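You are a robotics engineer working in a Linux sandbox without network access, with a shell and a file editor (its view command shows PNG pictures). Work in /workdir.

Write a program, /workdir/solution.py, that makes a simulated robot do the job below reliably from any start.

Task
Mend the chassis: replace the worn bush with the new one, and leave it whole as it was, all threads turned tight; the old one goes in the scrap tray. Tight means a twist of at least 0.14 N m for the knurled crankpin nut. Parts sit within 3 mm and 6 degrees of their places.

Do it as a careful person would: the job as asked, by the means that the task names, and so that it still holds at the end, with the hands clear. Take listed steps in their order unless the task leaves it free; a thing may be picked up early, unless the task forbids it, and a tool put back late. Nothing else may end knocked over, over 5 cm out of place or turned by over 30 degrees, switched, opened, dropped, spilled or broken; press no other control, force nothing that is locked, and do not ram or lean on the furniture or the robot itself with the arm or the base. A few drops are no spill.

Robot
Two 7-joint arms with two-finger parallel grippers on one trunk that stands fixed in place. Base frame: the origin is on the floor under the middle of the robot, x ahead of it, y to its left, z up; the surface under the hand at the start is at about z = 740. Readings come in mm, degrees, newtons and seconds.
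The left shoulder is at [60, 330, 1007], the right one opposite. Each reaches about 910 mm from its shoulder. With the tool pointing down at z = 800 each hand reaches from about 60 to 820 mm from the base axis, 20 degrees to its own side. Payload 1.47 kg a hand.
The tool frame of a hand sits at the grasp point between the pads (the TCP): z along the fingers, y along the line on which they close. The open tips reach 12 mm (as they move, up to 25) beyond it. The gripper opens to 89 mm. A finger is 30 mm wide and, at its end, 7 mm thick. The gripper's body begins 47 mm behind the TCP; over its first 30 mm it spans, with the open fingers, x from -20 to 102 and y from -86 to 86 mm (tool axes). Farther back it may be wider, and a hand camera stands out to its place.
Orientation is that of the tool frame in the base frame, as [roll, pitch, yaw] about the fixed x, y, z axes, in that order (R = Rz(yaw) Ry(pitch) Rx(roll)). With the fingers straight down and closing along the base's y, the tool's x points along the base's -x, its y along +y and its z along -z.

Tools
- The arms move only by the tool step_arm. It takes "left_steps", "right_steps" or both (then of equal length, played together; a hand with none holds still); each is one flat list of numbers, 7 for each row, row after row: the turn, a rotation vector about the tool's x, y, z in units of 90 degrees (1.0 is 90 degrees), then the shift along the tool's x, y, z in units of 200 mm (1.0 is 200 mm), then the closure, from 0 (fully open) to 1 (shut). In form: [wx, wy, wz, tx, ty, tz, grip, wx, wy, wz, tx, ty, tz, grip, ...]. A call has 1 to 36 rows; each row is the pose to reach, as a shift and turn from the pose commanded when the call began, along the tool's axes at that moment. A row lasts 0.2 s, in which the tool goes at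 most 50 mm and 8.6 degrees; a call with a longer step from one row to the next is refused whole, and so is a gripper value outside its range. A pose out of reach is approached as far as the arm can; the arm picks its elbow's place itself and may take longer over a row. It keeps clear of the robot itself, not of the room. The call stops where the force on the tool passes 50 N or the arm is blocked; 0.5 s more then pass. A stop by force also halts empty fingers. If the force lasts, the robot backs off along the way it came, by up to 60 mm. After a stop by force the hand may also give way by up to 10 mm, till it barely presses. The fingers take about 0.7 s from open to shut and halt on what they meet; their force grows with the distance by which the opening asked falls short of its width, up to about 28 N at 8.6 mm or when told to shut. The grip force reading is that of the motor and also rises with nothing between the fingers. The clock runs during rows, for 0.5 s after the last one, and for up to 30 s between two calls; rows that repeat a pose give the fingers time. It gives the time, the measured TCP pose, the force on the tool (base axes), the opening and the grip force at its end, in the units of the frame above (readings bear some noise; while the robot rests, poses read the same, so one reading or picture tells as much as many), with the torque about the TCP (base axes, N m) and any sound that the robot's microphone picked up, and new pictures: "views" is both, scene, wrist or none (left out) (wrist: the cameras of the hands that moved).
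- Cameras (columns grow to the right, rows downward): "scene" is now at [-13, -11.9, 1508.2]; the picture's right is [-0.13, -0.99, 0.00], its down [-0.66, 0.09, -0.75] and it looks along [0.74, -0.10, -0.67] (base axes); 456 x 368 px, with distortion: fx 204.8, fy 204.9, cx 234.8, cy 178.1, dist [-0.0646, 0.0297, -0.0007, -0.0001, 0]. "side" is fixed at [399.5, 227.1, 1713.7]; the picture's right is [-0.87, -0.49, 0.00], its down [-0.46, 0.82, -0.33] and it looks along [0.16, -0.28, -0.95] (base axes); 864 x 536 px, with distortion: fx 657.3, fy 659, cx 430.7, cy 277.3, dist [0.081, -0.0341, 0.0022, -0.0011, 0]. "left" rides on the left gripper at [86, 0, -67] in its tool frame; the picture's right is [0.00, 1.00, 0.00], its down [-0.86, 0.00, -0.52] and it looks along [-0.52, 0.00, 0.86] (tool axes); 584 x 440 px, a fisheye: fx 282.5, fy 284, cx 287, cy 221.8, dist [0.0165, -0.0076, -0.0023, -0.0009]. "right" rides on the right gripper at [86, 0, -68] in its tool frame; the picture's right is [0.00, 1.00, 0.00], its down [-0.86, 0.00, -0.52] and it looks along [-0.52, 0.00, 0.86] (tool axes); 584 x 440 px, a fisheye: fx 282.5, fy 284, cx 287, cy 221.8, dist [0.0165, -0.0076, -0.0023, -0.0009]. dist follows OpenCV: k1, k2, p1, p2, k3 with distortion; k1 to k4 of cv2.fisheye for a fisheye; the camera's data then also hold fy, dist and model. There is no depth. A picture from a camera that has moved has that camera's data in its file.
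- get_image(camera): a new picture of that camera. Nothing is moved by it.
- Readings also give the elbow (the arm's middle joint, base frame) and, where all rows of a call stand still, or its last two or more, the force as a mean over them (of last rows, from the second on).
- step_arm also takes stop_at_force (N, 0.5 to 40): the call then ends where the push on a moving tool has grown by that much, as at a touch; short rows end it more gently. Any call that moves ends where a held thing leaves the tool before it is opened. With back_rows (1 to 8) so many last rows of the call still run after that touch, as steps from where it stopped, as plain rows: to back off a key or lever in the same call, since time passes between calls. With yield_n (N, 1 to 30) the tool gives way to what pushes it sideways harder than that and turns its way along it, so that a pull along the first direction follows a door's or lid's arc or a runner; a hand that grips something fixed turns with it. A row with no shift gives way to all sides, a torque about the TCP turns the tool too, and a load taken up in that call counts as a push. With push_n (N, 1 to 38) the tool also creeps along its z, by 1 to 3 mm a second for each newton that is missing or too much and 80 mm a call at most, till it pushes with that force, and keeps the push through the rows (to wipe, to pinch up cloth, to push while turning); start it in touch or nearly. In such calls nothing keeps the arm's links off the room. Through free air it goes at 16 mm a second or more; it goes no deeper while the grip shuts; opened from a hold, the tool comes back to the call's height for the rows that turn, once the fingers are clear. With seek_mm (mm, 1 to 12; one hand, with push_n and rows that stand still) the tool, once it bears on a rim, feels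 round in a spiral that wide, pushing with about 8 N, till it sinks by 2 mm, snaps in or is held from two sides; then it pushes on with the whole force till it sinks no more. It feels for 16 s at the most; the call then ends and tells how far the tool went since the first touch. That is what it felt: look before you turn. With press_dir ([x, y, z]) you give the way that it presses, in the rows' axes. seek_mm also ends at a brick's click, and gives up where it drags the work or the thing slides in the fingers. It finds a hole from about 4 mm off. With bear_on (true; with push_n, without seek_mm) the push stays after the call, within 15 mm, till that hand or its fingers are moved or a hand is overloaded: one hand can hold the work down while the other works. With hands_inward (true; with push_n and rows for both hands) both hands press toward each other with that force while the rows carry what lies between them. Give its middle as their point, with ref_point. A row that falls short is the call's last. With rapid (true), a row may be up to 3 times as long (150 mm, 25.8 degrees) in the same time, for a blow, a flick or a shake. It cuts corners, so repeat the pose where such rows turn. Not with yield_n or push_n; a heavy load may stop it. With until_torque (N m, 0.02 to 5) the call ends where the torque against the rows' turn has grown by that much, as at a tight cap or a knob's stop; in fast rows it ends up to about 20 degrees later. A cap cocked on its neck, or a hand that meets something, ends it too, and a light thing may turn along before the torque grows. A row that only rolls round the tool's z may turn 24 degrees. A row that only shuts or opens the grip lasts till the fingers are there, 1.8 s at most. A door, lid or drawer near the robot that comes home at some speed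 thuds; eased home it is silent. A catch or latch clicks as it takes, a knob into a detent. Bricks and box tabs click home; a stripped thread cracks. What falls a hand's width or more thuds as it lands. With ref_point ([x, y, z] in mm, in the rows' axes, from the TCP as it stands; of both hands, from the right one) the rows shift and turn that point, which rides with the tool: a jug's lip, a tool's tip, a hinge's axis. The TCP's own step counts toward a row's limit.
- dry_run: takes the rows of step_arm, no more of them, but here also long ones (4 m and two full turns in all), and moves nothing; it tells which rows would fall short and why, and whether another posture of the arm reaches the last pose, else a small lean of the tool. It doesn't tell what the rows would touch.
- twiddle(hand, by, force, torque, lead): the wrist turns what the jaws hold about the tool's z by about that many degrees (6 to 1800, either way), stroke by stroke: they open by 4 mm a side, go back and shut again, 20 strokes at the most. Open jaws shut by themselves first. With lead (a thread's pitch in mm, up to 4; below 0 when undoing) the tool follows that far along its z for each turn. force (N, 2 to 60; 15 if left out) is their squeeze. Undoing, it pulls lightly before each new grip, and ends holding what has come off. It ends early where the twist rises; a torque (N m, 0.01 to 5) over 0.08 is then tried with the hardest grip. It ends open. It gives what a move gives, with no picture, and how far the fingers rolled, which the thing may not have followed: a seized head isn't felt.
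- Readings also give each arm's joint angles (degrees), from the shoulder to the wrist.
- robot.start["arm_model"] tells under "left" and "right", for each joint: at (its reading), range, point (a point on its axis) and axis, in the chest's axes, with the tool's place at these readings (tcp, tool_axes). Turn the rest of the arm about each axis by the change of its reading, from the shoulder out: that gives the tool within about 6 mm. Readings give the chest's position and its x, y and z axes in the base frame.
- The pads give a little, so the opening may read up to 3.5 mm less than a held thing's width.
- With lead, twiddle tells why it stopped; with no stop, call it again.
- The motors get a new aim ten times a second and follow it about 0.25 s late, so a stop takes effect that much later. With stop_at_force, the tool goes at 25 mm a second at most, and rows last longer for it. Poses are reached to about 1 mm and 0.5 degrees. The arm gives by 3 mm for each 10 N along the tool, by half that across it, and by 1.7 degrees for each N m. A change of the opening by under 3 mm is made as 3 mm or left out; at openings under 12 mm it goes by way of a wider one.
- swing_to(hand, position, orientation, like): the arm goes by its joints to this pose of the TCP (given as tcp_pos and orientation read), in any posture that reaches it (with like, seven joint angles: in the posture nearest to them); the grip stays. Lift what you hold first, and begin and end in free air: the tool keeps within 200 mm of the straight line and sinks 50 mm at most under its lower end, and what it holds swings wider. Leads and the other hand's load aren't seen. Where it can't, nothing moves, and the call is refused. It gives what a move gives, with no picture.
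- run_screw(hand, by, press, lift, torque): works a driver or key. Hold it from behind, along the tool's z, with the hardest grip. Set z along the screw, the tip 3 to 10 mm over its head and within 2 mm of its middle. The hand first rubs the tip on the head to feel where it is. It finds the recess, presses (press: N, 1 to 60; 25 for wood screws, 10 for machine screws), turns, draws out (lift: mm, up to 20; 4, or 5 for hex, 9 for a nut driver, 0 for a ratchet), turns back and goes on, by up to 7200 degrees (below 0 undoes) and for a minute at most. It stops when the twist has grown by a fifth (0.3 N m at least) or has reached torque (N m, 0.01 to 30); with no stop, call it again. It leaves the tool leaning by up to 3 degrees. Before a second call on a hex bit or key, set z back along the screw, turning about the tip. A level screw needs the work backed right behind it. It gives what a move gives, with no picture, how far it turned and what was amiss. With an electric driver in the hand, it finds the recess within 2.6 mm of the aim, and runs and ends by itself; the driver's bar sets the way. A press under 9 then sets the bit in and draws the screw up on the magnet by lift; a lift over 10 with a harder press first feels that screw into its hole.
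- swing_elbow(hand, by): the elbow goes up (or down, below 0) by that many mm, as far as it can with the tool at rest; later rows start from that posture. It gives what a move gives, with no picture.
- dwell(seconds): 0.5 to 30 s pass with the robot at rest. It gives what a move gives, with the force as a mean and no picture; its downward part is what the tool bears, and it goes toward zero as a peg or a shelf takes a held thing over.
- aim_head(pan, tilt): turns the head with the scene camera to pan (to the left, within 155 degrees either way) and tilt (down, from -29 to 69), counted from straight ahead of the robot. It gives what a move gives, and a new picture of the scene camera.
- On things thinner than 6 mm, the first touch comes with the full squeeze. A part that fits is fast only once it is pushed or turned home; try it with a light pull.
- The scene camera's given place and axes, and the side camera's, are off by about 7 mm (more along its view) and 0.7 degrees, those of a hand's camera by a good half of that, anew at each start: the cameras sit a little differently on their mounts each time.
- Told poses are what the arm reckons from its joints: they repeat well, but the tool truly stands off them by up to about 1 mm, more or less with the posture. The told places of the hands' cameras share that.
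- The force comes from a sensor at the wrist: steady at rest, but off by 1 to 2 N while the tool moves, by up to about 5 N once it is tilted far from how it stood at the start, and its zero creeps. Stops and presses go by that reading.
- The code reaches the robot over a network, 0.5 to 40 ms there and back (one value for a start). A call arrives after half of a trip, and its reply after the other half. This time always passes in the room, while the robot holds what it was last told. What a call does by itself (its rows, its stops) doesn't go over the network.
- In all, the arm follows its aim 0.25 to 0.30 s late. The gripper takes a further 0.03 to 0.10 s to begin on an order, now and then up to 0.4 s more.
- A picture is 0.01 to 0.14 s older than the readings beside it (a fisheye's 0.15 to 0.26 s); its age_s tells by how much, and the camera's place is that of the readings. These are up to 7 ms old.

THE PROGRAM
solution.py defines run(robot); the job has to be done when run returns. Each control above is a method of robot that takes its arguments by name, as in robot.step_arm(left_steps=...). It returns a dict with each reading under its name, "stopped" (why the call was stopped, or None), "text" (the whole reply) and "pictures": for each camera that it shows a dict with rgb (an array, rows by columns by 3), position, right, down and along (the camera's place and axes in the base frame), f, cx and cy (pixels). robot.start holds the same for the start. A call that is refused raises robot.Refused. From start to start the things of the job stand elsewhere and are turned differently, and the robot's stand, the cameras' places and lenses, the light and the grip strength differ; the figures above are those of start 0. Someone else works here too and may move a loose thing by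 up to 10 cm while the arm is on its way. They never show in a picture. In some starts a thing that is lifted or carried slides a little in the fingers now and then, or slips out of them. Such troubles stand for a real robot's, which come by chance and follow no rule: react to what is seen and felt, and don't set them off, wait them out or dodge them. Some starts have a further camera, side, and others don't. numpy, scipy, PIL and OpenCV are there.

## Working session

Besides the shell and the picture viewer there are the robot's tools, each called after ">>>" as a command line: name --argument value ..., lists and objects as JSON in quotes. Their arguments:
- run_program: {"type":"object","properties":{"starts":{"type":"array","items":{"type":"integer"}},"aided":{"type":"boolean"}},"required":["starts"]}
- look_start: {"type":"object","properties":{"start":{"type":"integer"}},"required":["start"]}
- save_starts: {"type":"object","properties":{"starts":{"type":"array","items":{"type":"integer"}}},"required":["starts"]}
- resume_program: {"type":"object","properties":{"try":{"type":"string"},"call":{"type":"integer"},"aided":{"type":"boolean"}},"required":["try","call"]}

Start 0 reads:
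time_s: 0.0
left_tcp_pos: [437.2, 151.0, 1059.8]
left_orientation: [180.0, 0.0, 180.0]
left_wrist_force: [0.0, 0.0, 0.0]
left_moment: [0.0, 0.0, 0.0]
left_width: 88.7
left_gripper_force: 0.1
left_joint angles: [40.3, -12.3, -13.3, 114.4, -2.8, 77.7, -152.1]
left_elbow: [58.0, 346.9, 1304.0]
right_tcp_pos: [409.9, -215.4, 1039.4]
right_orientation: [180.0, 0.1, 180.0]
right_wrist_force: [0.0, 0.0, 0.0]
right_moment: [0.0, 0.0, 0.0]
right_width: 88.7
right_gripper_force: 0.1
right_joint angles: [78.9, -35.2, -46.8, 125.1, -25.2, 81.5, -138.2]
right_elbow: [70.9, -473.9, 1267.1]
chest position: [-0.1, -0.0, 1007.0]
chest axes: [[1.0, 0.0004, 0.0], [-0.0004, 1.0, 0.0], [0.0, 0.0, 1.0]]
head pan, tilt: [-7.6, 41.8]
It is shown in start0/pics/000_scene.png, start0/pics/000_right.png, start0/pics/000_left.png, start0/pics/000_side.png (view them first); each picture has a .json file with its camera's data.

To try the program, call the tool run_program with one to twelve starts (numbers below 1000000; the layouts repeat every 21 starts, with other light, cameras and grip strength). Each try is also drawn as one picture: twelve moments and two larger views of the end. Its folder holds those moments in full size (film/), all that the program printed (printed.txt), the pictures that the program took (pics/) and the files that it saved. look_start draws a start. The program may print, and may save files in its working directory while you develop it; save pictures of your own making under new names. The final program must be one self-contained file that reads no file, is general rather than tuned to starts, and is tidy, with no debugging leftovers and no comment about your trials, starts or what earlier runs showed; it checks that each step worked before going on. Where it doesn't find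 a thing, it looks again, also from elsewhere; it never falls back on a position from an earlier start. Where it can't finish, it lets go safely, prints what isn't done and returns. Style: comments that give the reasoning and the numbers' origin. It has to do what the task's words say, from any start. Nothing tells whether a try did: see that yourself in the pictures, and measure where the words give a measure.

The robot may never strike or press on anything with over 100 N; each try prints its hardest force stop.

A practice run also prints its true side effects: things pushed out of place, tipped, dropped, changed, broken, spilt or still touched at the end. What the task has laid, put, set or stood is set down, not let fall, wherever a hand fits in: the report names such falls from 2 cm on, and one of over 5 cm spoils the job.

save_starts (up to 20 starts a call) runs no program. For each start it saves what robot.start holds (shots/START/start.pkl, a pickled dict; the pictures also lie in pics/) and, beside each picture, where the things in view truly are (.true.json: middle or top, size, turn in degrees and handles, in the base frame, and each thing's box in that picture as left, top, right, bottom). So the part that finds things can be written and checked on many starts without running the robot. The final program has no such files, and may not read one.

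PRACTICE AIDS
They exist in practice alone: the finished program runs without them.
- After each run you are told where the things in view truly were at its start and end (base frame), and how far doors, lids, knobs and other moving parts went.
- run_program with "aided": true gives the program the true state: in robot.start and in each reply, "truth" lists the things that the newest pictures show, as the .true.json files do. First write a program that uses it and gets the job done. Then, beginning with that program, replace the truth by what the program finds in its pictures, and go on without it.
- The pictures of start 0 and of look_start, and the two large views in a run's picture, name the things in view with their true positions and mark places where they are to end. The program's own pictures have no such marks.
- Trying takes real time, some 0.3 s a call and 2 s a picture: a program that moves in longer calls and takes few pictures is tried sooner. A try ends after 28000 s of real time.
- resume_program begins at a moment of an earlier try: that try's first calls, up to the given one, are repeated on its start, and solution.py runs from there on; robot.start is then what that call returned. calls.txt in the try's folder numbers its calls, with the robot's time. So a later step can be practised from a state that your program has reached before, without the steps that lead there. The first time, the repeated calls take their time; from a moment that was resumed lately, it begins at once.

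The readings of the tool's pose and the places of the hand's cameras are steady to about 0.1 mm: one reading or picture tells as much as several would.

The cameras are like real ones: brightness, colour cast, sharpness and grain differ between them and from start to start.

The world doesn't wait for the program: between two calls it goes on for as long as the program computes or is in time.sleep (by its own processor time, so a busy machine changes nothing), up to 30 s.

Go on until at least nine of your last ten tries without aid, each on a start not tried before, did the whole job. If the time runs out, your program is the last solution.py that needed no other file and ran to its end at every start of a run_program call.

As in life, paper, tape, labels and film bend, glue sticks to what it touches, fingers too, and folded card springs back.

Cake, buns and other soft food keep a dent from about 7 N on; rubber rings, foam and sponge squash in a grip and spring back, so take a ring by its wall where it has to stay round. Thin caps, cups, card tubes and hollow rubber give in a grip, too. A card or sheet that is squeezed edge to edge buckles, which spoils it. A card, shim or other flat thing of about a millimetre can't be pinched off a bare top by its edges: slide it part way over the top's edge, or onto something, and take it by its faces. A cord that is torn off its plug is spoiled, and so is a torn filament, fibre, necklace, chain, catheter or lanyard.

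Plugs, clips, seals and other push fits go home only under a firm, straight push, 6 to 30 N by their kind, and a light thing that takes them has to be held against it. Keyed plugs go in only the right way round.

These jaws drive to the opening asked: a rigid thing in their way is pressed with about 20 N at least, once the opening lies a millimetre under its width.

```bash
cd /workdir; ls -laR . | head -50; cat start0/pics/*.json; nproc; free -g; python3 -c "import cv2, scipy, numpy; print(cv2.__version__, scipy.__version__, numpy.__version__)"
```

```text
.:
total 16
drwxr-xr-x  4 agent agent 4096 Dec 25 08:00 .
drwxr-xr-x 22 root  root  4096 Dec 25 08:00 ..
drwxr-xr-x  2 agent agent 4096 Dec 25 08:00 pics
drwxr-xr-x  3 agent agent 4096 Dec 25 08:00 start0

./pics:
total 8
drwxr-xr-x 2 agent agent 4096 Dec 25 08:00 .
drwxr-xr-x 4 agent agent 4096 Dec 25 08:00 ..

./start0:
total 12
drwxr-xr-x 3 agent agent 4096 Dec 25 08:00 .
drwxr-xr-x 4 agent agent 4096 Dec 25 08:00 ..
drwxr-xr-x 2 agent agent 4096 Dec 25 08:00 pics

./start0/pics:
total 1588
drwxr-xr-x 2 agent agent   4096 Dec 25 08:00 .
drwxr-xr-x 3 agent agent   4096 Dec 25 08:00 ..
-rw-r--r-- 1 agent agent    271 Jan  1  1970 000_left.json
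-rw-r--r-- 1 agent agent 285692 Jan  1  1970 000_left.png
-rw-r--r-- 1 agent agent    274 Jan  1  1970 000_right.json
-rw-r--r-- 1 agent agent 373308 Jan  1  1970 000_right.png
-rw-r--r-- 1 agent agent    277 Jan  1  1970 000_scene.json
-rw-r--r-- 1 agent agent 237168 Jan  1  1970 000_scene.png
-rw-r--r-- 1 agent agent    275 Jan  1  1970 000_side.json
-rw-r--r-- 1 agent agent 696353 Jan  1  1970 000_side.png
{"position": [350.4, 151.0, 1126.1], "right": [-0.0005, 1.0, -0.0011], "down": [0.8567, 0.001, 0.5158], "along": [0.5158, -0.0007, -0.8567], "f": 282.5, "cx": 287.0, "cy": 221.8, "fy": 284.0, "dist": [0.0165, -0.0076, -0.0023, -0.0009], "model": "fisheye", "age_s": 0.21}{"position": [322.1, -216.0, 1106.6], "right": [-0.0004, 1.0, -0.0018], "down": [0.8557, 0.0012, 0.5174], "along": [0.5174, -0.0014, -0.8557], "f": 282.5, "cx": 287.0, "cy": 221.8, "fy": 284.0, "dist": [0.0165, -0.0076, -0.0023, -0.0009], "model": "fisheye", "age_s": 0.214}{"position": [-13.0, -11.9, 1508.2], "right": [-0.1324, -0.9912, 0.0], "down": [-0.6607, 0.0883, -0.7454], "along": [0.7389, -0.0987, -0.6666], "f": 204.8, "cx": 234.8, "cy": 178.1, "fy": 204.9, "dist": [-0.0646, 0.0297, -0.0007, -0.0001, 0], "model": "radial", "age_s": 0.128}{"position": [399.5, 227.1, 1713.7], "right": [-0.8711, -0.4912, 0.0], "down": [-0.4644, 0.8236, -0.3255], "along": [0.1599, -0.2835, -0.9455], "f": 657.3, "cx": 430.7, "cy": 277.3, "fy": 659.0, "dist": [0.081, -0.0341, 0.0022, -0.0011, 0], "model": "radial", "age_s": 0.108}2
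               total        used        free      shared  buff/cache   available
Mem:               3           0           3           0           0           3
Swap:              0           0           0
4.12.0 1.16.1 2.3.5
```

View /workdir/start0/pics/000_scene.png

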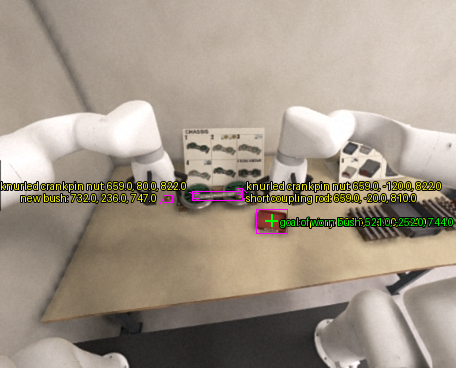

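View /workdir/start0/pics/000_right.png

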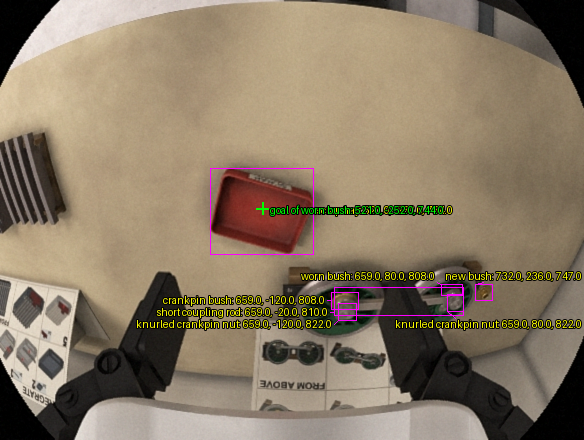

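View /workdir/start0/pics/000_left.png

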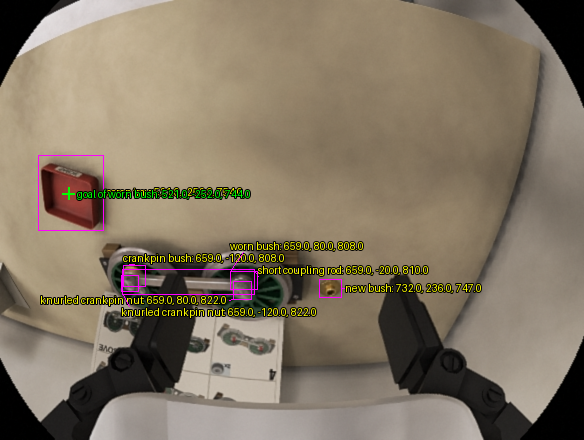

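View /workdir/start0/pics/000_side.png

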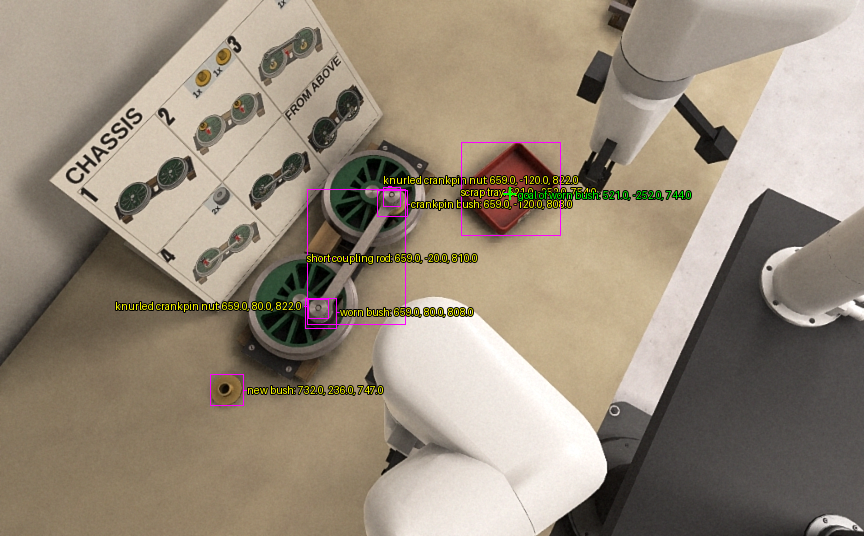

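>>> save_starts --starts '[0,1,2,3,4,5,6,7,8,9,10,11,12,13,14,15,16,17,18,19]'

```text
shots/0: start.pkl, pics/000_scene.true.json, pics/000_right.true.json, pics/000_left.true.json, pics/000_side.true.json
shots/1: start.pkl, pics/000_scene.true.json, pics/000_right.true.json, pics/000_left.true.json, pics/000_side.true.json
shots/2: start.pkl, pics/000_scene.true.json, pics/000_right.true.json, pics/000_left.true.json, pics/000_side.true.json
shots/3: start.pkl, pics/000_scene.true.json, pics/000_right.true.json, pics/000_left.true.json, pics/000_side.true.json
shots/4: start.pkl, pics/000_scene.true.json, pics/000_right.true.json, pics/000_left.true.json, pics/000_side.true.json
shots/5: start.pkl, pics/000_scene.true.json, pics/000_right.true.json, pics/000_left.true.json, pics/000_side.true.json
shots/6: start.pkl, pics/000_scene.true.json, pics/000_right.true.json, pics/000_left.true.json, pics/000_side.true.json
shots/7: start.pkl, pics/000_scene.true.json, pics/000_right.true.json, pics/000_left.true.json, pics/000_side.true.json
shots/8: start.pkl, pics/000_scene.true.json, pics/000_right.true.json, pics/000_left.true.json, pics/000_side.true.json
shots/9: start.pkl, pics/000_scene.true.json, pics/000_right.true.json, pics/000_left.true.json, pics/000_side.true.json
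shots/10: start.pkl, pics/000_scene.true.json, pics/000_right.true.json, pics/000_left.true.json, pics/000_side.true.json
shots/11: start.pkl, pics/000_scene.true.json, pics/000_right.true.json, pics/000_left.true.json, pics/000_side.true.json
shots/12: start.pkl, pics/000_scene.true.json, pics/000_right.true.json, pics/000_left.true.json, pics/000_side.true.json
shots/13: start.pkl, pics/000_scene.true.json, pics/000_right.true.json, pics/000_left.true.json, pics/000_side.true.json
shots/14: start.pkl, pics/000_scene.true.json, pics/000_right.true.json, pics/000_left.true.json, pics/000_side.true.json
shots/15: start.pkl, pics/000_scene.true.json, pics/000_right.true.json, pics/000_left.true.json, pics/000_side.true.json
shots/16: start.pkl, pics/000_scene.true.json, pics/000_right.true.json, pics/000_left.true.json, pics/000_side.true.json
shots/17: start.pkl, pics/000_scene.true.json, pics/000_right.true.json, pics/000_left.true.json, pics/000_side.true.json
shots/18: start.pkl, pics/000_scene.true.json, pics/000_right.true.json, pics/000_left.true.json, pics/000_side.true.json
shots/19: start.pkl, pics/000_scene.true.json, pics/000_right.true.json, pics/000_left.true.json, pics/000_side.true.json
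```

```bash
cd /workdir; ls shots/0 shots/0/pics; cat shots/0/pics/000_side.true.json; python3 -c "
import pickle
d=pickle.load(open('shots/0/start.pkl','rb'))
for k,v in d.items():
    if k=='pictures':
        for c,p in v.items(): print(c,{a:(b.shape if a=='rgb' else b) for a,b in p.items()})
    else: print(k,':',v)
"
```

```text
shots/0:
pics
start.pkl

shots/0/pics:
000_left.json
000_left.png
000_left.true.json
000_right.json
000_right.png
000_right.true.json
000_scene.json
000_scene.png
000_scene.true.json
000_side.json
000_side.png
000_side.true.json
{"time_s": 0.0, "things": [{"name": "new bush", "centre": [732.0, 236.0, 747.0], "size": [44.0, 44.0, 14.0], "yaw": -63.0, "tilt": 0, "foot_top_z": [740.0, 754.0], "box": [210, 374, 243, 405]}, {"name": "crankpin bush", "centre": [659.0, -120.0, 808.0], "size": [44.0, 44.0, 14.0], "yaw": -90.0, "tilt": 0, "foot_top_z": [801.0, 815.0], "box": [377, 190, 407, 216]}, {"name": "short coupling rod", "centre": [659.0, -20.0, 810.0], "size": [236.0, 36.0, 10.0], "yaw": -90.0, "tilt": 0, "foot_top_z": [805.0, 815.0], "box": [307, 189, 405, 324]}, {"name": "knurled crankpin nut", "centre": [659.0, 80.0, 822.0], "size": [26.0, 26.0, 12.0], "yaw": -90.0, "tilt": 0, "foot_top_z": [816.0, 829.0], "box": [308, 299, 328, 318]}, {"name": "knurled crankpin nut", "centre": [659.0, -120.0, 822.0], "size": [26.0, 26.0, 12.0], "yaw": -90.0, "tilt": 0, "foot_top_z": [816.0, 829.0], "box": [383, 187, 400, 206]}, {"name": "worn bush", "centre": [659.0, 80.0, 808.0], "size": [44.0, 44.0, 14.0], "yaw": -90.0, "tilt": 0, "foot_top_z": [801.0, 815.0], "box": [305, 298, 336, 328]}, {"name": "tray", "top": [521.0, -252.0, 744.0], "size": [124.0, 94.0], "yaw": -109.0}, {"name": "scrap tray", "centre": [521.0, -252.0, 754.0], "size": [130.0, 100.0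, 28.0], "yaw": -109.0, "tilt": 0, "foot_top_z": [740.0, 768.0], "box": [461, 142, 560, 235]}]}stopped : None
text : time_s: 0.0
left_tcp_pos: [437.2, 151.0, 1059.8]
left_orientation: [180.0, 0.0, 180.0]
left_wrist_force: [0.0, 0.0, 0.0]
left_moment: [0.0, 0.0, 0.0]
left_width: 88.7
left_gripper_force: 0.1
left_joint angles: [40.3, -12.3, -13.3, 114.4, -2.8, 77.7, -152.1]
left_elbow: [58.0, 346.9, 1304.0]
right_tcp_pos: [409.9, -215.4, 1039.4]
right_orientation: [180.0, 0.1, 180.0]
right_wrist_force: [0.0, 0.0, 0.0]
right_moment: [0.0, 0.0, 0.0]
right_width: 88.7
right_gripper_force: 0.1
right_joint angles: [78.9, -35.2, -46.8, 125.1, -25.2, 81.5, -138.2]
right_elbow: [70.9, -473.9, 1267.1]
chest position: [-0.1, -0.0, 1007.0]
chest axes: [[1.0, 0.0004, 0.0], [-0.0004, 1.0, 0.0], [0.0, 0.0, 1.0]]
head pan, tilt: [-7.6, 41.8]
time_s : 0.0
left_tcp_pos : [437.2, 151.0, 1059.8]
left_orientation : [180.0, 0.0, 180.0]
left_wrist_force : [0.0, 0.0, 0.0]
left_moment : [0.0, 0.0, 0.0]
left_width : 88.7
left_gripper_force : 0.1
left_joint angles : [40.3, -12.3, -13.3, 114.4, -2.8, 77.7, -152.1]
left_elbow : [58.0, 346.9, 1304.0]
right_tcp_pos : [409.9, -215.4, 1039.4]
right_orientation : [180.0, 0.1, 180.0]
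right_wrist_force : [0.0, 0.0, 0.0]
right_moment : [0.0, 0.0, 0.0]
right_width : 88.7
right_gripper_force : 0.1
right_joint angles : [78.9, -35.2, -46.8, 125.1, -25.2, 81.5, -138.2]
right_elbow : [70.9, -473.9, 1267.1]
chest position : [-0.1, -0.0, 1007.0]
chest axes : [[1.0, 0.0004, 0.0], [-0.0004, 1.0, 0.0], [0.0, 0.0, 1.0]]
head pan, tilt : [-7.6, 41.8]
scene {'position': array([ -13. ,  -11.9, 1508.2]), 'right': array([-0.1324, -0.9912,  0.    ]), 'down': array([-0.6607,  0.0883, -0.7454]), 'along': array([ 0.7389, -0.0987, -0.6666]), 'f': 204.8, 'cx': 234.8, 'cy': 178.1, 'fy': 204.9, 'dist': array([-0.0646,  0.0297, -0.0007, -0.0001,  0.    ]), 'model': 'radial', 'age_s': 0.128, 'rgb': (368, 456, 3)}
right {'position': array([ 322.1, -216. , 1106.6]), 'right': array([-4.0e-04,  1.0e+00, -1.8e-03]), 'down': array([0.8557, 0.0012, 0.5174]), 'along': array([ 0.5174, -0.0014, -0.8557]), 'f': 282.5, 'cx': 287.0, 'cy': 221.8, 'fy': 284.0, 'dist': array([ 0.0165, -0.0076, -0.0023, -0.0009]), 'model': 'fisheye', 'age_s': 0.214, 'rgb': (440, 584, 3)}
left {'position': array([ 350.4,  151. , 1126.1]), 'right': array([-5.0e-04,  1.0e+00, -1.1e-03]), 'down': array([0.8567, 0.001 , 0.5158]), 'along': array([ 5.158e-01, -7.000e-04, -8.567e-01]), 'f': 282.5, 'cx': 287.0, 'cy': 221.8, 'fy': 284.0, 'dist': array([ 0.0165, -0.0076, -0.0023, -0.0009]), 'model': 'fisheye', 'age_s': 0.21, 'rgb': (440, 584, 3)}
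side {'position': array([ 399.5,  227.1, 1713.7]), 'right': array([-0.8711, -0.4912,  0.    ]), 'down': array([-0.4644,  0.8236, -0.3255]), 'along': array([ 0.1599, -0.2835, -0.9455]), 'f': 657.3, 'cx': 430.7, 'cy': 277.3, 'fy': 659.0, 'dist': array([ 0.081 , -0.0341,  0.0022, -0.0011,  0.    ]), 'model': 'radial', 'age_s': 0.108, 'rgb': (536, 864, 3)}
arm_model : {'left': {'at': [40.28, -12.31, -13.27, 114.35, -2.84, 77.69, -152.11], 'range': [[-175.0, 175.0], [-116.0, 118.0], [-175.0, 175.0], [-3.0, 181.0], [-175.0, 175.0], [-95.0, 178.0], [-175.0, 175.0]], 'point': [[60.0, 330.0, 0.0], [60.0, 330.0, 0.0], [12.3, 370.4, 286.3], [58.2, 347.3, 297.2], [370.3, 186.4, 299.6], [370.3, 186.4, 299.6], [437.4, 150.8, 202.5]], 'axis': [[0.0, 0.0, -1.0], [0.6465, 0.7629, 0.0], [0.1627, -0.1379, -0.977], [0.4581, 0.8875, -0.049], [-0.8632, 0.4574, 0.2137], [0.4681, 0.8837, -0.0006], [0.0008, 0.0003, 1.0]], 'slides': [False, False, False, False, False, False, False], 'tcp': [437.3, 150.7, 52.7], 'tool_axes': [[-1.0, 0.0003, 0.0008], [0.0003, 1.0, -0.0003], [-0.0008, -0.0003, -1.0]]}, 'right': {'at': [78.9, -35.16, -46.81, 125.11, -25.19, 81.49, -138.15], 'range': [[-175.0, 175.0], [-116.0, 118.0], [-175.0, 175.0], [-3.0, 181.0], [-175.0, 175.0], [-95.0, 178.0], [-175.0, 175.0]], 'point': [[60.0, -330.0, 0.0], [60.0, -330.0, 0.0], [27.5, -495.6, 239.6], [70.7, -474.1, 260.2], [352.9, -265.9, 279.0], [352.9, -265.9, 279.0], [409.6, -215.3, 182.0]], 'axis': [[0.0, 0.0, 1.0], [-0.9813, 0.1926, 0.0], [-0.1109, -0.565, 0.8176], [-0.5568, 0.7167, 0.4198], [0.7372, 0.6593, -0.1478], [-0.6668, 0.7453, -0.0012], [0.0009, -0.0008, -1.0]], 'slides': [False, False, False, False, False, False, False], 'tcp': [409.7, -215.4, 32.2], 'tool_axes': [[-1.0, 0.0005, -0.0009], [0.0005, 1.0, -0.0008], [0.0009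, -0.0008, -1.0]]}}
```

```bash
cd /workdir; cat > summ.py <<'E'
import json,glob,pickle,sys
for s in sorted(int(x.split('/')[1]) for x in glob.glob('shots/*')):
    d=pickle.load(open(f'shots/{s}/start.pkl','rb'))
    seen={}
    for f in glob.glob(f'shots/{s}/pics/*.true.json'):
        j=json.load(open(f))
        L=j if isinstance(j,list) else j.get('things',j)
        for t in L:
            seen[(t['name'],tuple(t.get('middle',t.get('top',[]))))]=t
    print('==',s,list(d['pictures']),d['left_tcp_pos'],d['right_tcp_pos'],d['chest position'] if 'chest position' in d else '')
    for k,t in sorted(seen.items()): print('   ',{a:b for a,b in t.items() if a!='box'})
E
python3 summ.py | head -80
```

```text
== 0 ['scene', 'right', 'left', 'side'] [437.2, 151.0, 1059.8] [409.9, -215.4, 1039.4] [-0.1, -0.0, 1007.0]
    {'name': 'crankpin bush', 'centre': [659.0, -120.0, 808.0], 'size': [44.0, 44.0, 14.0], 'yaw': -90.0, 'tilt': 0, 'foot_top_z': [801.0, 815.0]}
    {'name': 'knurled crankpin nut', 'centre': [659.0, -120.0, 822.0], 'size': [26.0, 26.0, 12.0], 'yaw': -90.0, 'tilt': 0, 'foot_top_z': [816.0, 829.0]}
    {'name': 'new bush', 'centre': [732.0, 236.0, 747.0], 'size': [44.0, 44.0, 14.0], 'yaw': -63.0, 'tilt': 0, 'foot_top_z': [740.0, 754.0]}
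    {'name': 'scrap tray', 'centre': [521.0, -252.0, 754.0], 'size': [130.0, 100.0, 28.0], 'yaw': -109.0, 'tilt': 0, 'foot_top_z': [740.0, 768.0]}
    {'name': 'short coupling rod', 'centre': [659.0, -20.0, 810.0], 'size': [236.0, 36.0, 10.0], 'yaw': -90.0, 'tilt': 0, 'foot_top_z': [805.0, 815.0]}
    {'name': 'tray', 'top': [521.0, -252.0, 744.0], 'size': [124.0, 94.0], 'yaw': -109.0}
    {'name': 'worn bush', 'centre': [659.0, 80.0, 808.0], 'size': [44.0, 44.0, 14.0], 'yaw': -90.0, 'tilt': 0, 'foot_top_z': [801.0, 815.0]}
== 1 ['scene', 'right', 'left', 'side'] [416.4, 201.6, 1016.4] [424.3, -185.7, 1047.8] [0.1, -0.1, 1007.1]
    {'name': 'crankpin bush', 'centre': [659.0, -70.0, 808.0], 'size': [44.0, 44.0, 14.0], 'yaw': -90.0, 'tilt': 0, 'foot_top_z': [801.0, 815.0]}
    {'name': 'knurled crankpin nut', 'centre': [659.0, -70.0, 822.0], 'size': [26.0, 26.0, 12.0], 'yaw': -90.0, 'tilt': 0, 'foot_top_z': [816.0, 829.0]}
    {'name': 'new bush', 'centre': [550.0, 226.0, 747.0], 'size': [44.0, 44.0, 14.0], 'yaw': -43.0, 'tilt': 0, 'foot_top_z': [740.0, 754.0]}
    {'name': 'scrap tray', 'centre': [512.0, -162.0, 754.0], 'size': [130.0, 100.0, 28.0], 'yaw': -113.0, 'tilt': 0, 'foot_top_z': [740.0, 768.0]}
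    {'name': 'short coupling rod', 'centre': [659.0, 30.0, 810.0], 'size': [236.0, 36.0, 10.0], 'yaw': -90.0, 'tilt': 0, 'foot_top_z': [805.0, 815.0]}
    {'name': 'tray', 'top': [512.0, -162.0, 744.0], 'size': [124.0, 94.0], 'yaw': -113.0}
    {'name': 'worn bush', 'centre': [659.0, 130.0, 808.0], 'size': [44.0, 44.0, 14.0], 'yaw': -90.0, 'tilt': 0, 'foot_top_z': [801.0, 815.0]}
== 2 ['scene', 'right', 'left', 'side'] [417.0, 333.5, 1018.2] [450.5, -106.5, 1052.3] [-0.1, -0.0, 1007.0]
    {'name': 'crankpin bush', 'centre': [609.0, 30.0, 808.0], 'size': [44.0, 44.0, 14.0], 'yaw': -90.0, 'tilt': 0, 'foot_top_z': [801.0, 815.0]}
    {'name': 'knurled crankpin nut', 'centre': [609.0, 30.0, 822.0], 'size': [26.0, 26.0, 12.0], 'yaw': -90.0, 'tilt': 0, 'foot_top_z': [816.0, 829.0]}
    {'name': 'new bush', 'centre': [699.0, 380.0, 747.0], 'size': [44.0, 44.0, 14.0], 'yaw': -86.0, 'tilt': 0, 'foot_top_z': [740.0, 754.0]}
    {'name': 'scrap tray', 'centre': [625.0, -203.0, 754.0], 'size': [130.0, 100.0, 28.0], 'yaw': -89.0, 'tilt': 0, 'foot_top_z': [740.0, 768.0]}
    {'name': 'short coupling rod', 'centre': [609.0, 130.0, 810.0], 'size': [236.0, 36.0, 10.0], 'yaw': -90.0, 'tilt': 0, 'foot_top_z': [805.0, 815.0]}
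    {'name': 'tray', 'top': [625.0, -203.0, 744.0], 'size': [124.0, 94.0], 'yaw': -89.0}
    {'name': 'worn bush', 'centre': [609.0, 230.0, 808.0], 'size': [44.0, 44.0, 14.0], 'yaw': -90.0, 'tilt': 0, 'foot_top_z': [801.0, 815.0]}
== 3 ['scene', 'right', 'left', 'side'] [450.9, 218.5, 1014.7] [421.1, -192.4, 1065.3] [-0.1, -0.1, 1007.0]
    {'name': 'crankpin bush', 'centre': [659.0, -170.0, 808.0], 'size': [44.0, 44.0, 14.0], 'yaw': -90.0, 'tilt': 0, 'foot_top_z': [801.0, 815.0]}
    {'name': 'knurled crankpin nut', 'centre': [659.0, -170.0, 822.0], 'size': [26.0, 26.0, 12.0], 'yaw': -90.0, 'tilt': 0, 'foot_top_z': [816.0, 829.0]}
    {'name': 'new bush', 'centre': [484.0, 102.0, 747.0], 'size': [44.0, 44.0, 14.0], 'yaw': 62.0, 'tilt': 0, 'foot_top_z': [740.0, 754.0]}
    {'name': 'scrap tray', 'centre': [561.0, -23.0, 754.0], 'size': [130.0, 100.0, 28.0], 'yaw': 87.0, 'tilt': 0, 'foot_top_z': [740.0, 768.0]}
    {'name': 'short coupling rod', 'centre': [659.0, -70.0, 810.0], 'size': [236.0, 36.0, 10.0], 'yaw': -90.0, 'tilt': 0, 'foot_top_z': [805.0, 815.0]}
    {'name': 'tray', 'top': [561.0, -23.0, 744.0], 'size': [124.0, 94.0], 'yaw': 87.0}
    {'name': 'worn bush', 'centre': [659.0, 30.0, 808.0], 'size': [44.0, 44.0, 14.0], 'yaw': -90.0, 'tilt': 0, 'foot_top_z': [801.0, 815.0]}
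== 4 ['scene', 'right', 'left', 'side'] [344.9, 185.8, 1123.8] [376.5, -107.8, 1085.7] [-0.2, -0.0, 1006.9]
    {'name': 'crankpin bush', 'centre': [609.0, -20.0, 808.0], 'size': [44.0, 44.0, 14.0], 'yaw': -90.0, 'tilt': 0, 'foot_top_z': [801.0, 815.0]}
    {'name': 'knurled crankpin nut', 'centre': [609.0, -20.0, 822.0], 'size': [26.0, 26.0, 12.0], 'yaw': -90.0, 'tilt': 0, 'foot_top_z': [816.0, 829.0]}
    {'name': 'new bush', 'centre': [506.0, 106.0, 747.0], 'size': [44.0, 44.0, 14.0], 'yaw': -176.0, 'tilt': 0, 'foot_top_z': [740.0, 754.0]}
    {'name': 'scrap tray', 'centre': [495.0, -251.0, 754.0], 'size': [130.0, 100.0, 28.0], 'yaw': -91.0, 'tilt': 0, 'foot_top_z': [740.0, 768.0]}
    {'name': 'short coupling rod', 'centre': [609.0, 80.0, 810.0], 'size': [236.0, 36.0, 10.0], 'yaw': -90.0, 'tilt': 0, 'foot_top_z': [805.0, 815.0]}
    {'name': 'tray', 'top': [495.0, -251.0, 744.0], 'size': [124.0, 94.0], 'yaw': -91.0}
    {'name': 'worn bush', 'centre': [609.0, 180.0, 808.0], 'size': [44.0, 44.0, 14.0], 'yaw': -90.0, 'tilt': 0, 'foot_top_z': [801.0, 815.0]}
== 5 ['scene', 'right', 'left', 'side'] [434.4, 160.6, 1067.1] [350.4, -173.9, 1114.2] [-0.1, 0.1, 1007.2]
    {'name': 'crankpin bush', 'centre': [609.0, -170.0, 808.0], 'size': [44.0, 44.0, 14.0], 'yaw': -90.0, 'tilt': 0, 'foot_top_z': [801.0, 815.0]}
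    {'name': 'knurled crankpin nut', 'centre': [609.0, -170.0, 822.0], 'size': [26.0, 26.0, 12.0], 'yaw': -90.0, 'tilt': 0, 'foot_top_z': [816.0, 829.0]}
    {'name': 'new bush', 'centre': [488.0, 258.0, 747.0], 'size': [44.0, 44.0, 14.0], 'yaw': 28.0, 'tilt': 0, 'foot_top_z': [740.0, 754.0]}
    {'name': 'scrap tray', 'centre': [521.0, -371.0, 754.0], 'size': [130.0, 100.0, 28.0], 'yaw': -65.0, 'tilt': 0, 'foot_top_z': [740.0, 768.0]}
    {'name': 'short coupling rod', 'centre': [609.0, -70.0, 810.0], 'size': [236.0, 36.0, 10.0], 'yaw': -90.0, 'tilt': 0, 'foot_top_z': [805.0, 815.0]}
    {'name': 'tray', 'top': [521.0, -371.0, 744.0], 'size': [124.0, 94.0], 'yaw': -65.0}
    {'name': 'worn bush', 'centre': [609.0, 30.0, 808.0], 'size': [44.0, 44.0, 14.0], 'yaw': -90.0, 'tilt': 0, 'foot_top_z': [801.0, 815.0]}
== 6 ['scene', 'right', 'left', 'side'] [437.6, 250.8, 1058.6] [422.9, -187.3, 1050.2] [-0.1, -0.2, 1007.0]
    {'name': 'crankpin bush', 'centre': [609.0, -70.0, 808.0], 'size': [44.0, 44.0, 14.0], 'yaw': -90.0, 'tilt': 0, 'foot_top_z': [801.0, 815.0]}
    {'name': 'knurled crankpin nut', 'centre': [609.0, -70.0, 822.0], 'size': [26.0, 26.0, 12.0], 'yaw': -90.0, 'tilt': 0, 'foot_top_z': [816.0, 829.0]}
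    {'name': 'new bush', 'centre': [661.0, 297.0, 747.0], 'size': [44.0, 44.0, 14.0], 'yaw': -176.0, 'tilt': 0, 'foot_top_z': [740.0, 754.0]}
    {'name': 'scrap tray', 'centre': [697.0, -333.0, 754.0], 'size': [130.0, 100.0, 28.0], 'yaw': -121.0, 'tilt': 0, 'foot_top_z': [740.0, 768.0]}
    {'name': 'short coupling rod', 'centre': [609.0, 30.0, 810.0], 'size': [236.0, 36.0, 10.0], 'yaw': -90.0, 'tilt': 0, 'foot_top_z': [805.0, 815.0]}
    {'name': 'tray', 'top': [697.0, -333.0, 744.0], 'size': [124.0, 94.0], 'yaw': -121.0}
    {'name': 'worn bush', 'centre': [609.0, 130.0, 808.0], 'size': [44.0, 44.0, 14.0], 'yaw': -90.0, 'tilt': 0, 'foot_top_z': [801.0, 815.0]}
== 7 ['scene', 'right', 'left', 'side'] [370.7, 125.2, 1071.2] [346.1, -183.2, 1106.4] [0.0, 0.1, 1007.0]
    {'name': 'crankpin bush', 'centre': [609.0, -170.0, 808.0], 'size': [44.0, 44.0, 14.0], 'yaw': -90.0, 'tilt': 0, 'foot_top_z': [801.0, 815.0]}
    {'name': 'knurled crankpin nut', 'centre': [609.0, -170.0, 822.0], 'size': [26.0, 26.0, 12.0], 'yaw': -90.0, 'tilt': 0, 'foot_top_z': [816.0, 829.0]}
    {'name': 'new bush', 'centre': [605.0, 230.0, 747.0], 'size': [44.0, 44.0, 14.0], 'yaw': -33.0, 'tilt': 0, 'foot_top_z': [740.0, 754.0]}
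    {'name': 'short coupling rod', 'centre': [609.0, -70.0, 810.0], 'size': [236.0, 36.0, 10.0], 'yaw': -90.0, 'tilt': 0, 'foot_top_z': [805.0, 815.0]}
    {'name': 'tray', 'top': [567.0, -349.0, 744.0], 'size': [124.0, 94.0], 'yaw': -93.0}
    {'name': 'worn bush', 'centre': [609.0, 30.0, 808.0], 'size': [44.0, 44.0, 14.0], 'yaw': -90.0, 'tilt': 0, 'foot_top_z': [801.0, 815.0]}
== 8 ['scene', 'right', 'left', 'side'] [418.8, 287.1, 1048.9] [474.3, -134.1, 1028.0] [0.0, -0.1, 1006.8]
    {'name': 'crankpin bush', 'centre': [609.0, -20.0, 808.0], 'size': [44.0, 44.0, 14.0], 'yaw': -90.0, 'tilt': 0, 'foot_top_z': [801.0, 815.0]}
    {'name': 'knurled crankpin nut', 'centre': [609.0, -20.0, 822.0], 'size': [26.0, 26.0, 12.0], 'yaw': -90.0, 'tilt': 0, 'foot_top_z': [816.0, 829.0]}
    {'name': 'new bush', 'centre': [523.0, 308.0, 747.0], 'size': [44.0, 44.0, 14.0], 'yaw': 137.0, 'tilt': 0, 'foot_top_z': [740.0, 754.0]}
    {'name': 'scrap tray', 'centre': [600.0, -283.0, 754.0], 'size': [130.0, 100.0, 28.0], 'yaw': -87.0, 'tilt': 0, 'foot_top_z': [740.0, 768.0]}
    {'name': 'short coupling rod', 'centre': [609.0, 80.0, 810.0], 'size': [236.0, 36.0, 10.0], 'yaw': -90.0, 'tilt': 0, 'foot_top_z': [805.0, 815.0]}
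    {'name': 'tray', 'top': [600.0, -283.0, 744.0], 'size': [124.0, 94.0], 'yaw': -87.0}
    {'name': 'worn bush', 'centre': [609.0, 180.0, 808.0], 'size': [44.0, 44.0, 14.0], 'yaw': -90.0, 'tilt': 0, 'foot_top_z': [801.0, 815.0]}
== 9 ['scene', 'right', 'left', 'side'] [386.4, 253.5, 1063.8] [446.9, -120.3, 1023.0] [0.0, 0.1, 1006.8]
    {'name': 'crankpin bush', 'centre': [659.0, -20.0, 808.0], 'size': [44.0, 44.0, 14.0], 'yaw': -90.0, 'tilt': 0, 'foot_top_z': [801.0, 815.0]}
    {'name': 'knurled crankpin nut', 'centre': [659.0, -20.0, 822.0], 'size': [26.0, 26.0, 12.0], 'yaw': -90.0, 'tilt': 0, 'foot_top_z': [816.0, 829.0]}
    {'name': 'new bush', 'centre': [602.0, 143.0, 747.0], 'size': [44.0, 44.0, 14.0], 'yaw': 6.0, 'tilt': 0, 'foot_top_z': [740.0, 754.0]}
    {'name': 'scrap tray', 'centre': [635.0, -241.0, 754.0], 'size': [130.0, 100.0, 28.0], 'yaw': -90.0, 'tilt': 0, 'foot_top_z': [740.0, 768.0]}
    {'name': 'short coupling rod', 'centre': [659.0, 80.0, 810.0], 'size': [236.0, 36.0, 10.0], 'yaw': -90.0, 'tilt': 0, 'foot_top_z': [805.0, 815.0]}
    {'name': 'tray', 'top': [635.0, -241.0, 744.0], 'size': [124.0, 94.0], 'yaw': -90.0}
    {'name': 'worn bush', 'centre': [659.0, 180.0, 808.0], 'size': [44.0, 44.0, 14.0], 'yaw': -90.0, 'tilt': 0, 'foot_top_z': [801.0, 815.0]}
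== 10 ['scene', 'right', 'left', 'side'] [389.3, 249.9, 1123.7] [452.9, -95.8, 1030.0] [-0.0, 0.1, 1007.0]
```

```bash
cd /workdir; cat > summ.py <<'E'
import json,glob,pickle,sys
for s in sorted(int(x.split('/')[1]) for x in glob.glob('shots/*')):
    d=pickle.load(open(f'shots/{s}/start.pkl','rb'))
    seen={}
    for f in glob.glob(f'shots/{s}/pics/*.true.json'):
        for t in json.load(open(f))['things']:
            seen[t['name']]=t
    def g(n):
        t=seen.get(n)
        if not t: return None
        return [int(x) for x in t.get('centre',t.get('top'))]+[int(t['yaw'])]
    print(s,len(d['pictures']),'worn',g('worn bush'),'good',g('crankpin bush'),'new',g('new bush'),'tray',g('tray'),[ (k,seen[k]['size']) for k in seen if 'rod' in k], set(seen)-{'worn bush','crankpin bush','new bush','tray','scrap tray','short coupling rod','knurled crankpin nut'})
E
python3 summ.py
python3 - <<'E'
from PIL import Image
import glob
for cam,n,sz in (('side',4,(480,298)),('scene',4,(456,368))):
    W=Image.new('RGB',(sz[0]*n,sz[1]*5))
    for s in range(20):
        try: W.paste(Image.open(f'shots/{s}/pics/000_{cam}.png').resize(sz),((s%n)*sz[0],(s//n)*sz[1]))
        except Exception as e: print(s,cam,'none')
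    W.save(f'/tmp/all_{cam}.png')
E
```

```text
0 4 worn [659, 80, 808, -90] good [659, -120, 808, -90] new [732, 236, 747, -63] tray [521, -252, 744, -109] [('short coupling rod', [236.0, 36.0, 10.0])] set()
1 4 worn [659, 130, 808, -90] good [659, -70, 808, -90] new [550, 226, 747, -43] tray [512, -162, 744, -113] [('short coupling rod', [236.0, 36.0, 10.0])] set()
2 4 worn [609, 230, 808, -90] good [609, 30, 808, -90] new [699, 380, 747, -86] tray [625, -203, 744, -89] [('short coupling rod', [236.0, 36.0, 10.0])] set()
3 4 worn [659, 30, 808, -90] good [659, -170, 808, -90] new [484, 102, 747, 62] tray [561, -23, 744, 87] [('short coupling rod', [236.0, 36.0, 10.0])] set()
4 4 worn [609, 180, 808, -90] good [609, -20, 808, -90] new [506, 106, 747, -176] tray [495, -251, 744, -91] [('short coupling rod', [236.0, 36.0, 10.0])] set()
5 4 worn [609, 30, 808, -90] good [609, -170, 808, -90] new [488, 258, 747, 28] tray [521, -371, 744, -65] [('short coupling rod', [236.0, 36.0, 10.0])] set()
6 4 worn [609, 130, 808, -90] good [609, -70, 808, -90] new [661, 297, 747, -176] tray [697, -333, 744, -121] [('short coupling rod', [236.0, 36.0, 10.0])] set()
7 4 worn [609, 30, 808, -90] good [609, -170, 808, -90] new [605, 230, 747, -33] tray [567, -349, 744, -93] [('short coupling rod', [236.0, 36.0, 10.0])] set()
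8 4 worn [609, 180, 808, -90] good [609, -20, 808, -90] new [523, 308, 747, 137] tray [600, -283, 744, -87] [('short coupling rod', [236.0, 36.0, 10.0])] set()
9 4 worn [659, 180, 808, -90] good [659, -20, 808, -90] new [602, 143, 747, 6] tray [635, -241, 744, -90] [('short coupling rod', [236.0, 36.0, 10.0])] set()
10 4 worn [609, 230, 808, -90] good [609, 30, 808, -90] new [514, 281, 747, -166] tray [627, -176, 744, -74] [('short coupling rod', [236.0, 36.0, 10.0])] set()
11 4 worn [659, 180, 808, -90] good [659, -20, 808, -90] new [560, 259, 747, 90] tray [590, -198, 744, -52] [('short coupling rod', [236.0, 36.0, 10.0])] {'chassis leaflet'}
12 4 worn [609, 80, 808, -90] good [609, -120, 808, -90] new [458, 263, 747, -75] tray [593, -336, 744, -81] [('short coupling rod', [236.0, 36.0, 10.0])] set()
13 4 worn [659, 130, 808, -90] good [659, -70, 808, -90] new [707, 363, 747, 107] tray [647, -264, 744, -74] [('short coupling rod', [236.0, 36.0, 10.0])] {'fire bar', 'ashpan'}
14 4 worn [659, 180, 808, -90] good [659, -20, 808, -90] new [637, 325, 747, 144] tray [687, -282, 744, -74] [('short coupling rod', [236.0, 36.0, 10.0])] set()
15 4 worn [659, 180, 808, -90] good [659, -20, 808, -90] new [605, 309, 747, 113] tray [709, -261, 744, -53] [('short coupling rod', [236.0, 36.0, 10.0])] set()
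16 4 worn [609, 130, 808, -90] good [609, -70, 808, -90] new [430, 271, 747, -168] tray [514, -303, 744, -117] [('short coupling rod', [236.0, 36.0, 10.0])] set()
17 4 worn [659, 230, 808, -90] good [659, 30, 808, -90] new [664, 380, 747, -138] tray [530, -180, 744, -91] [('short coupling rod', [236.0, 36.0, 10.0])] set()
18 4 worn [659, 230, 808, -90] good [659, 30, 808, -90] new [539, 335, 747, 25] tray [714, -222, 744, -52] [('short coupling rod', [236.0, 36.0, 10.0])] {'fire bar'}
19 4 worn [609, 180, 808, -90] good [609, -20, 808, -90] new [510, 388, 747, 178] tray [499, -103, 744, -91] [('short coupling rod', [236.0, 36.0, 10.0])] set()
```

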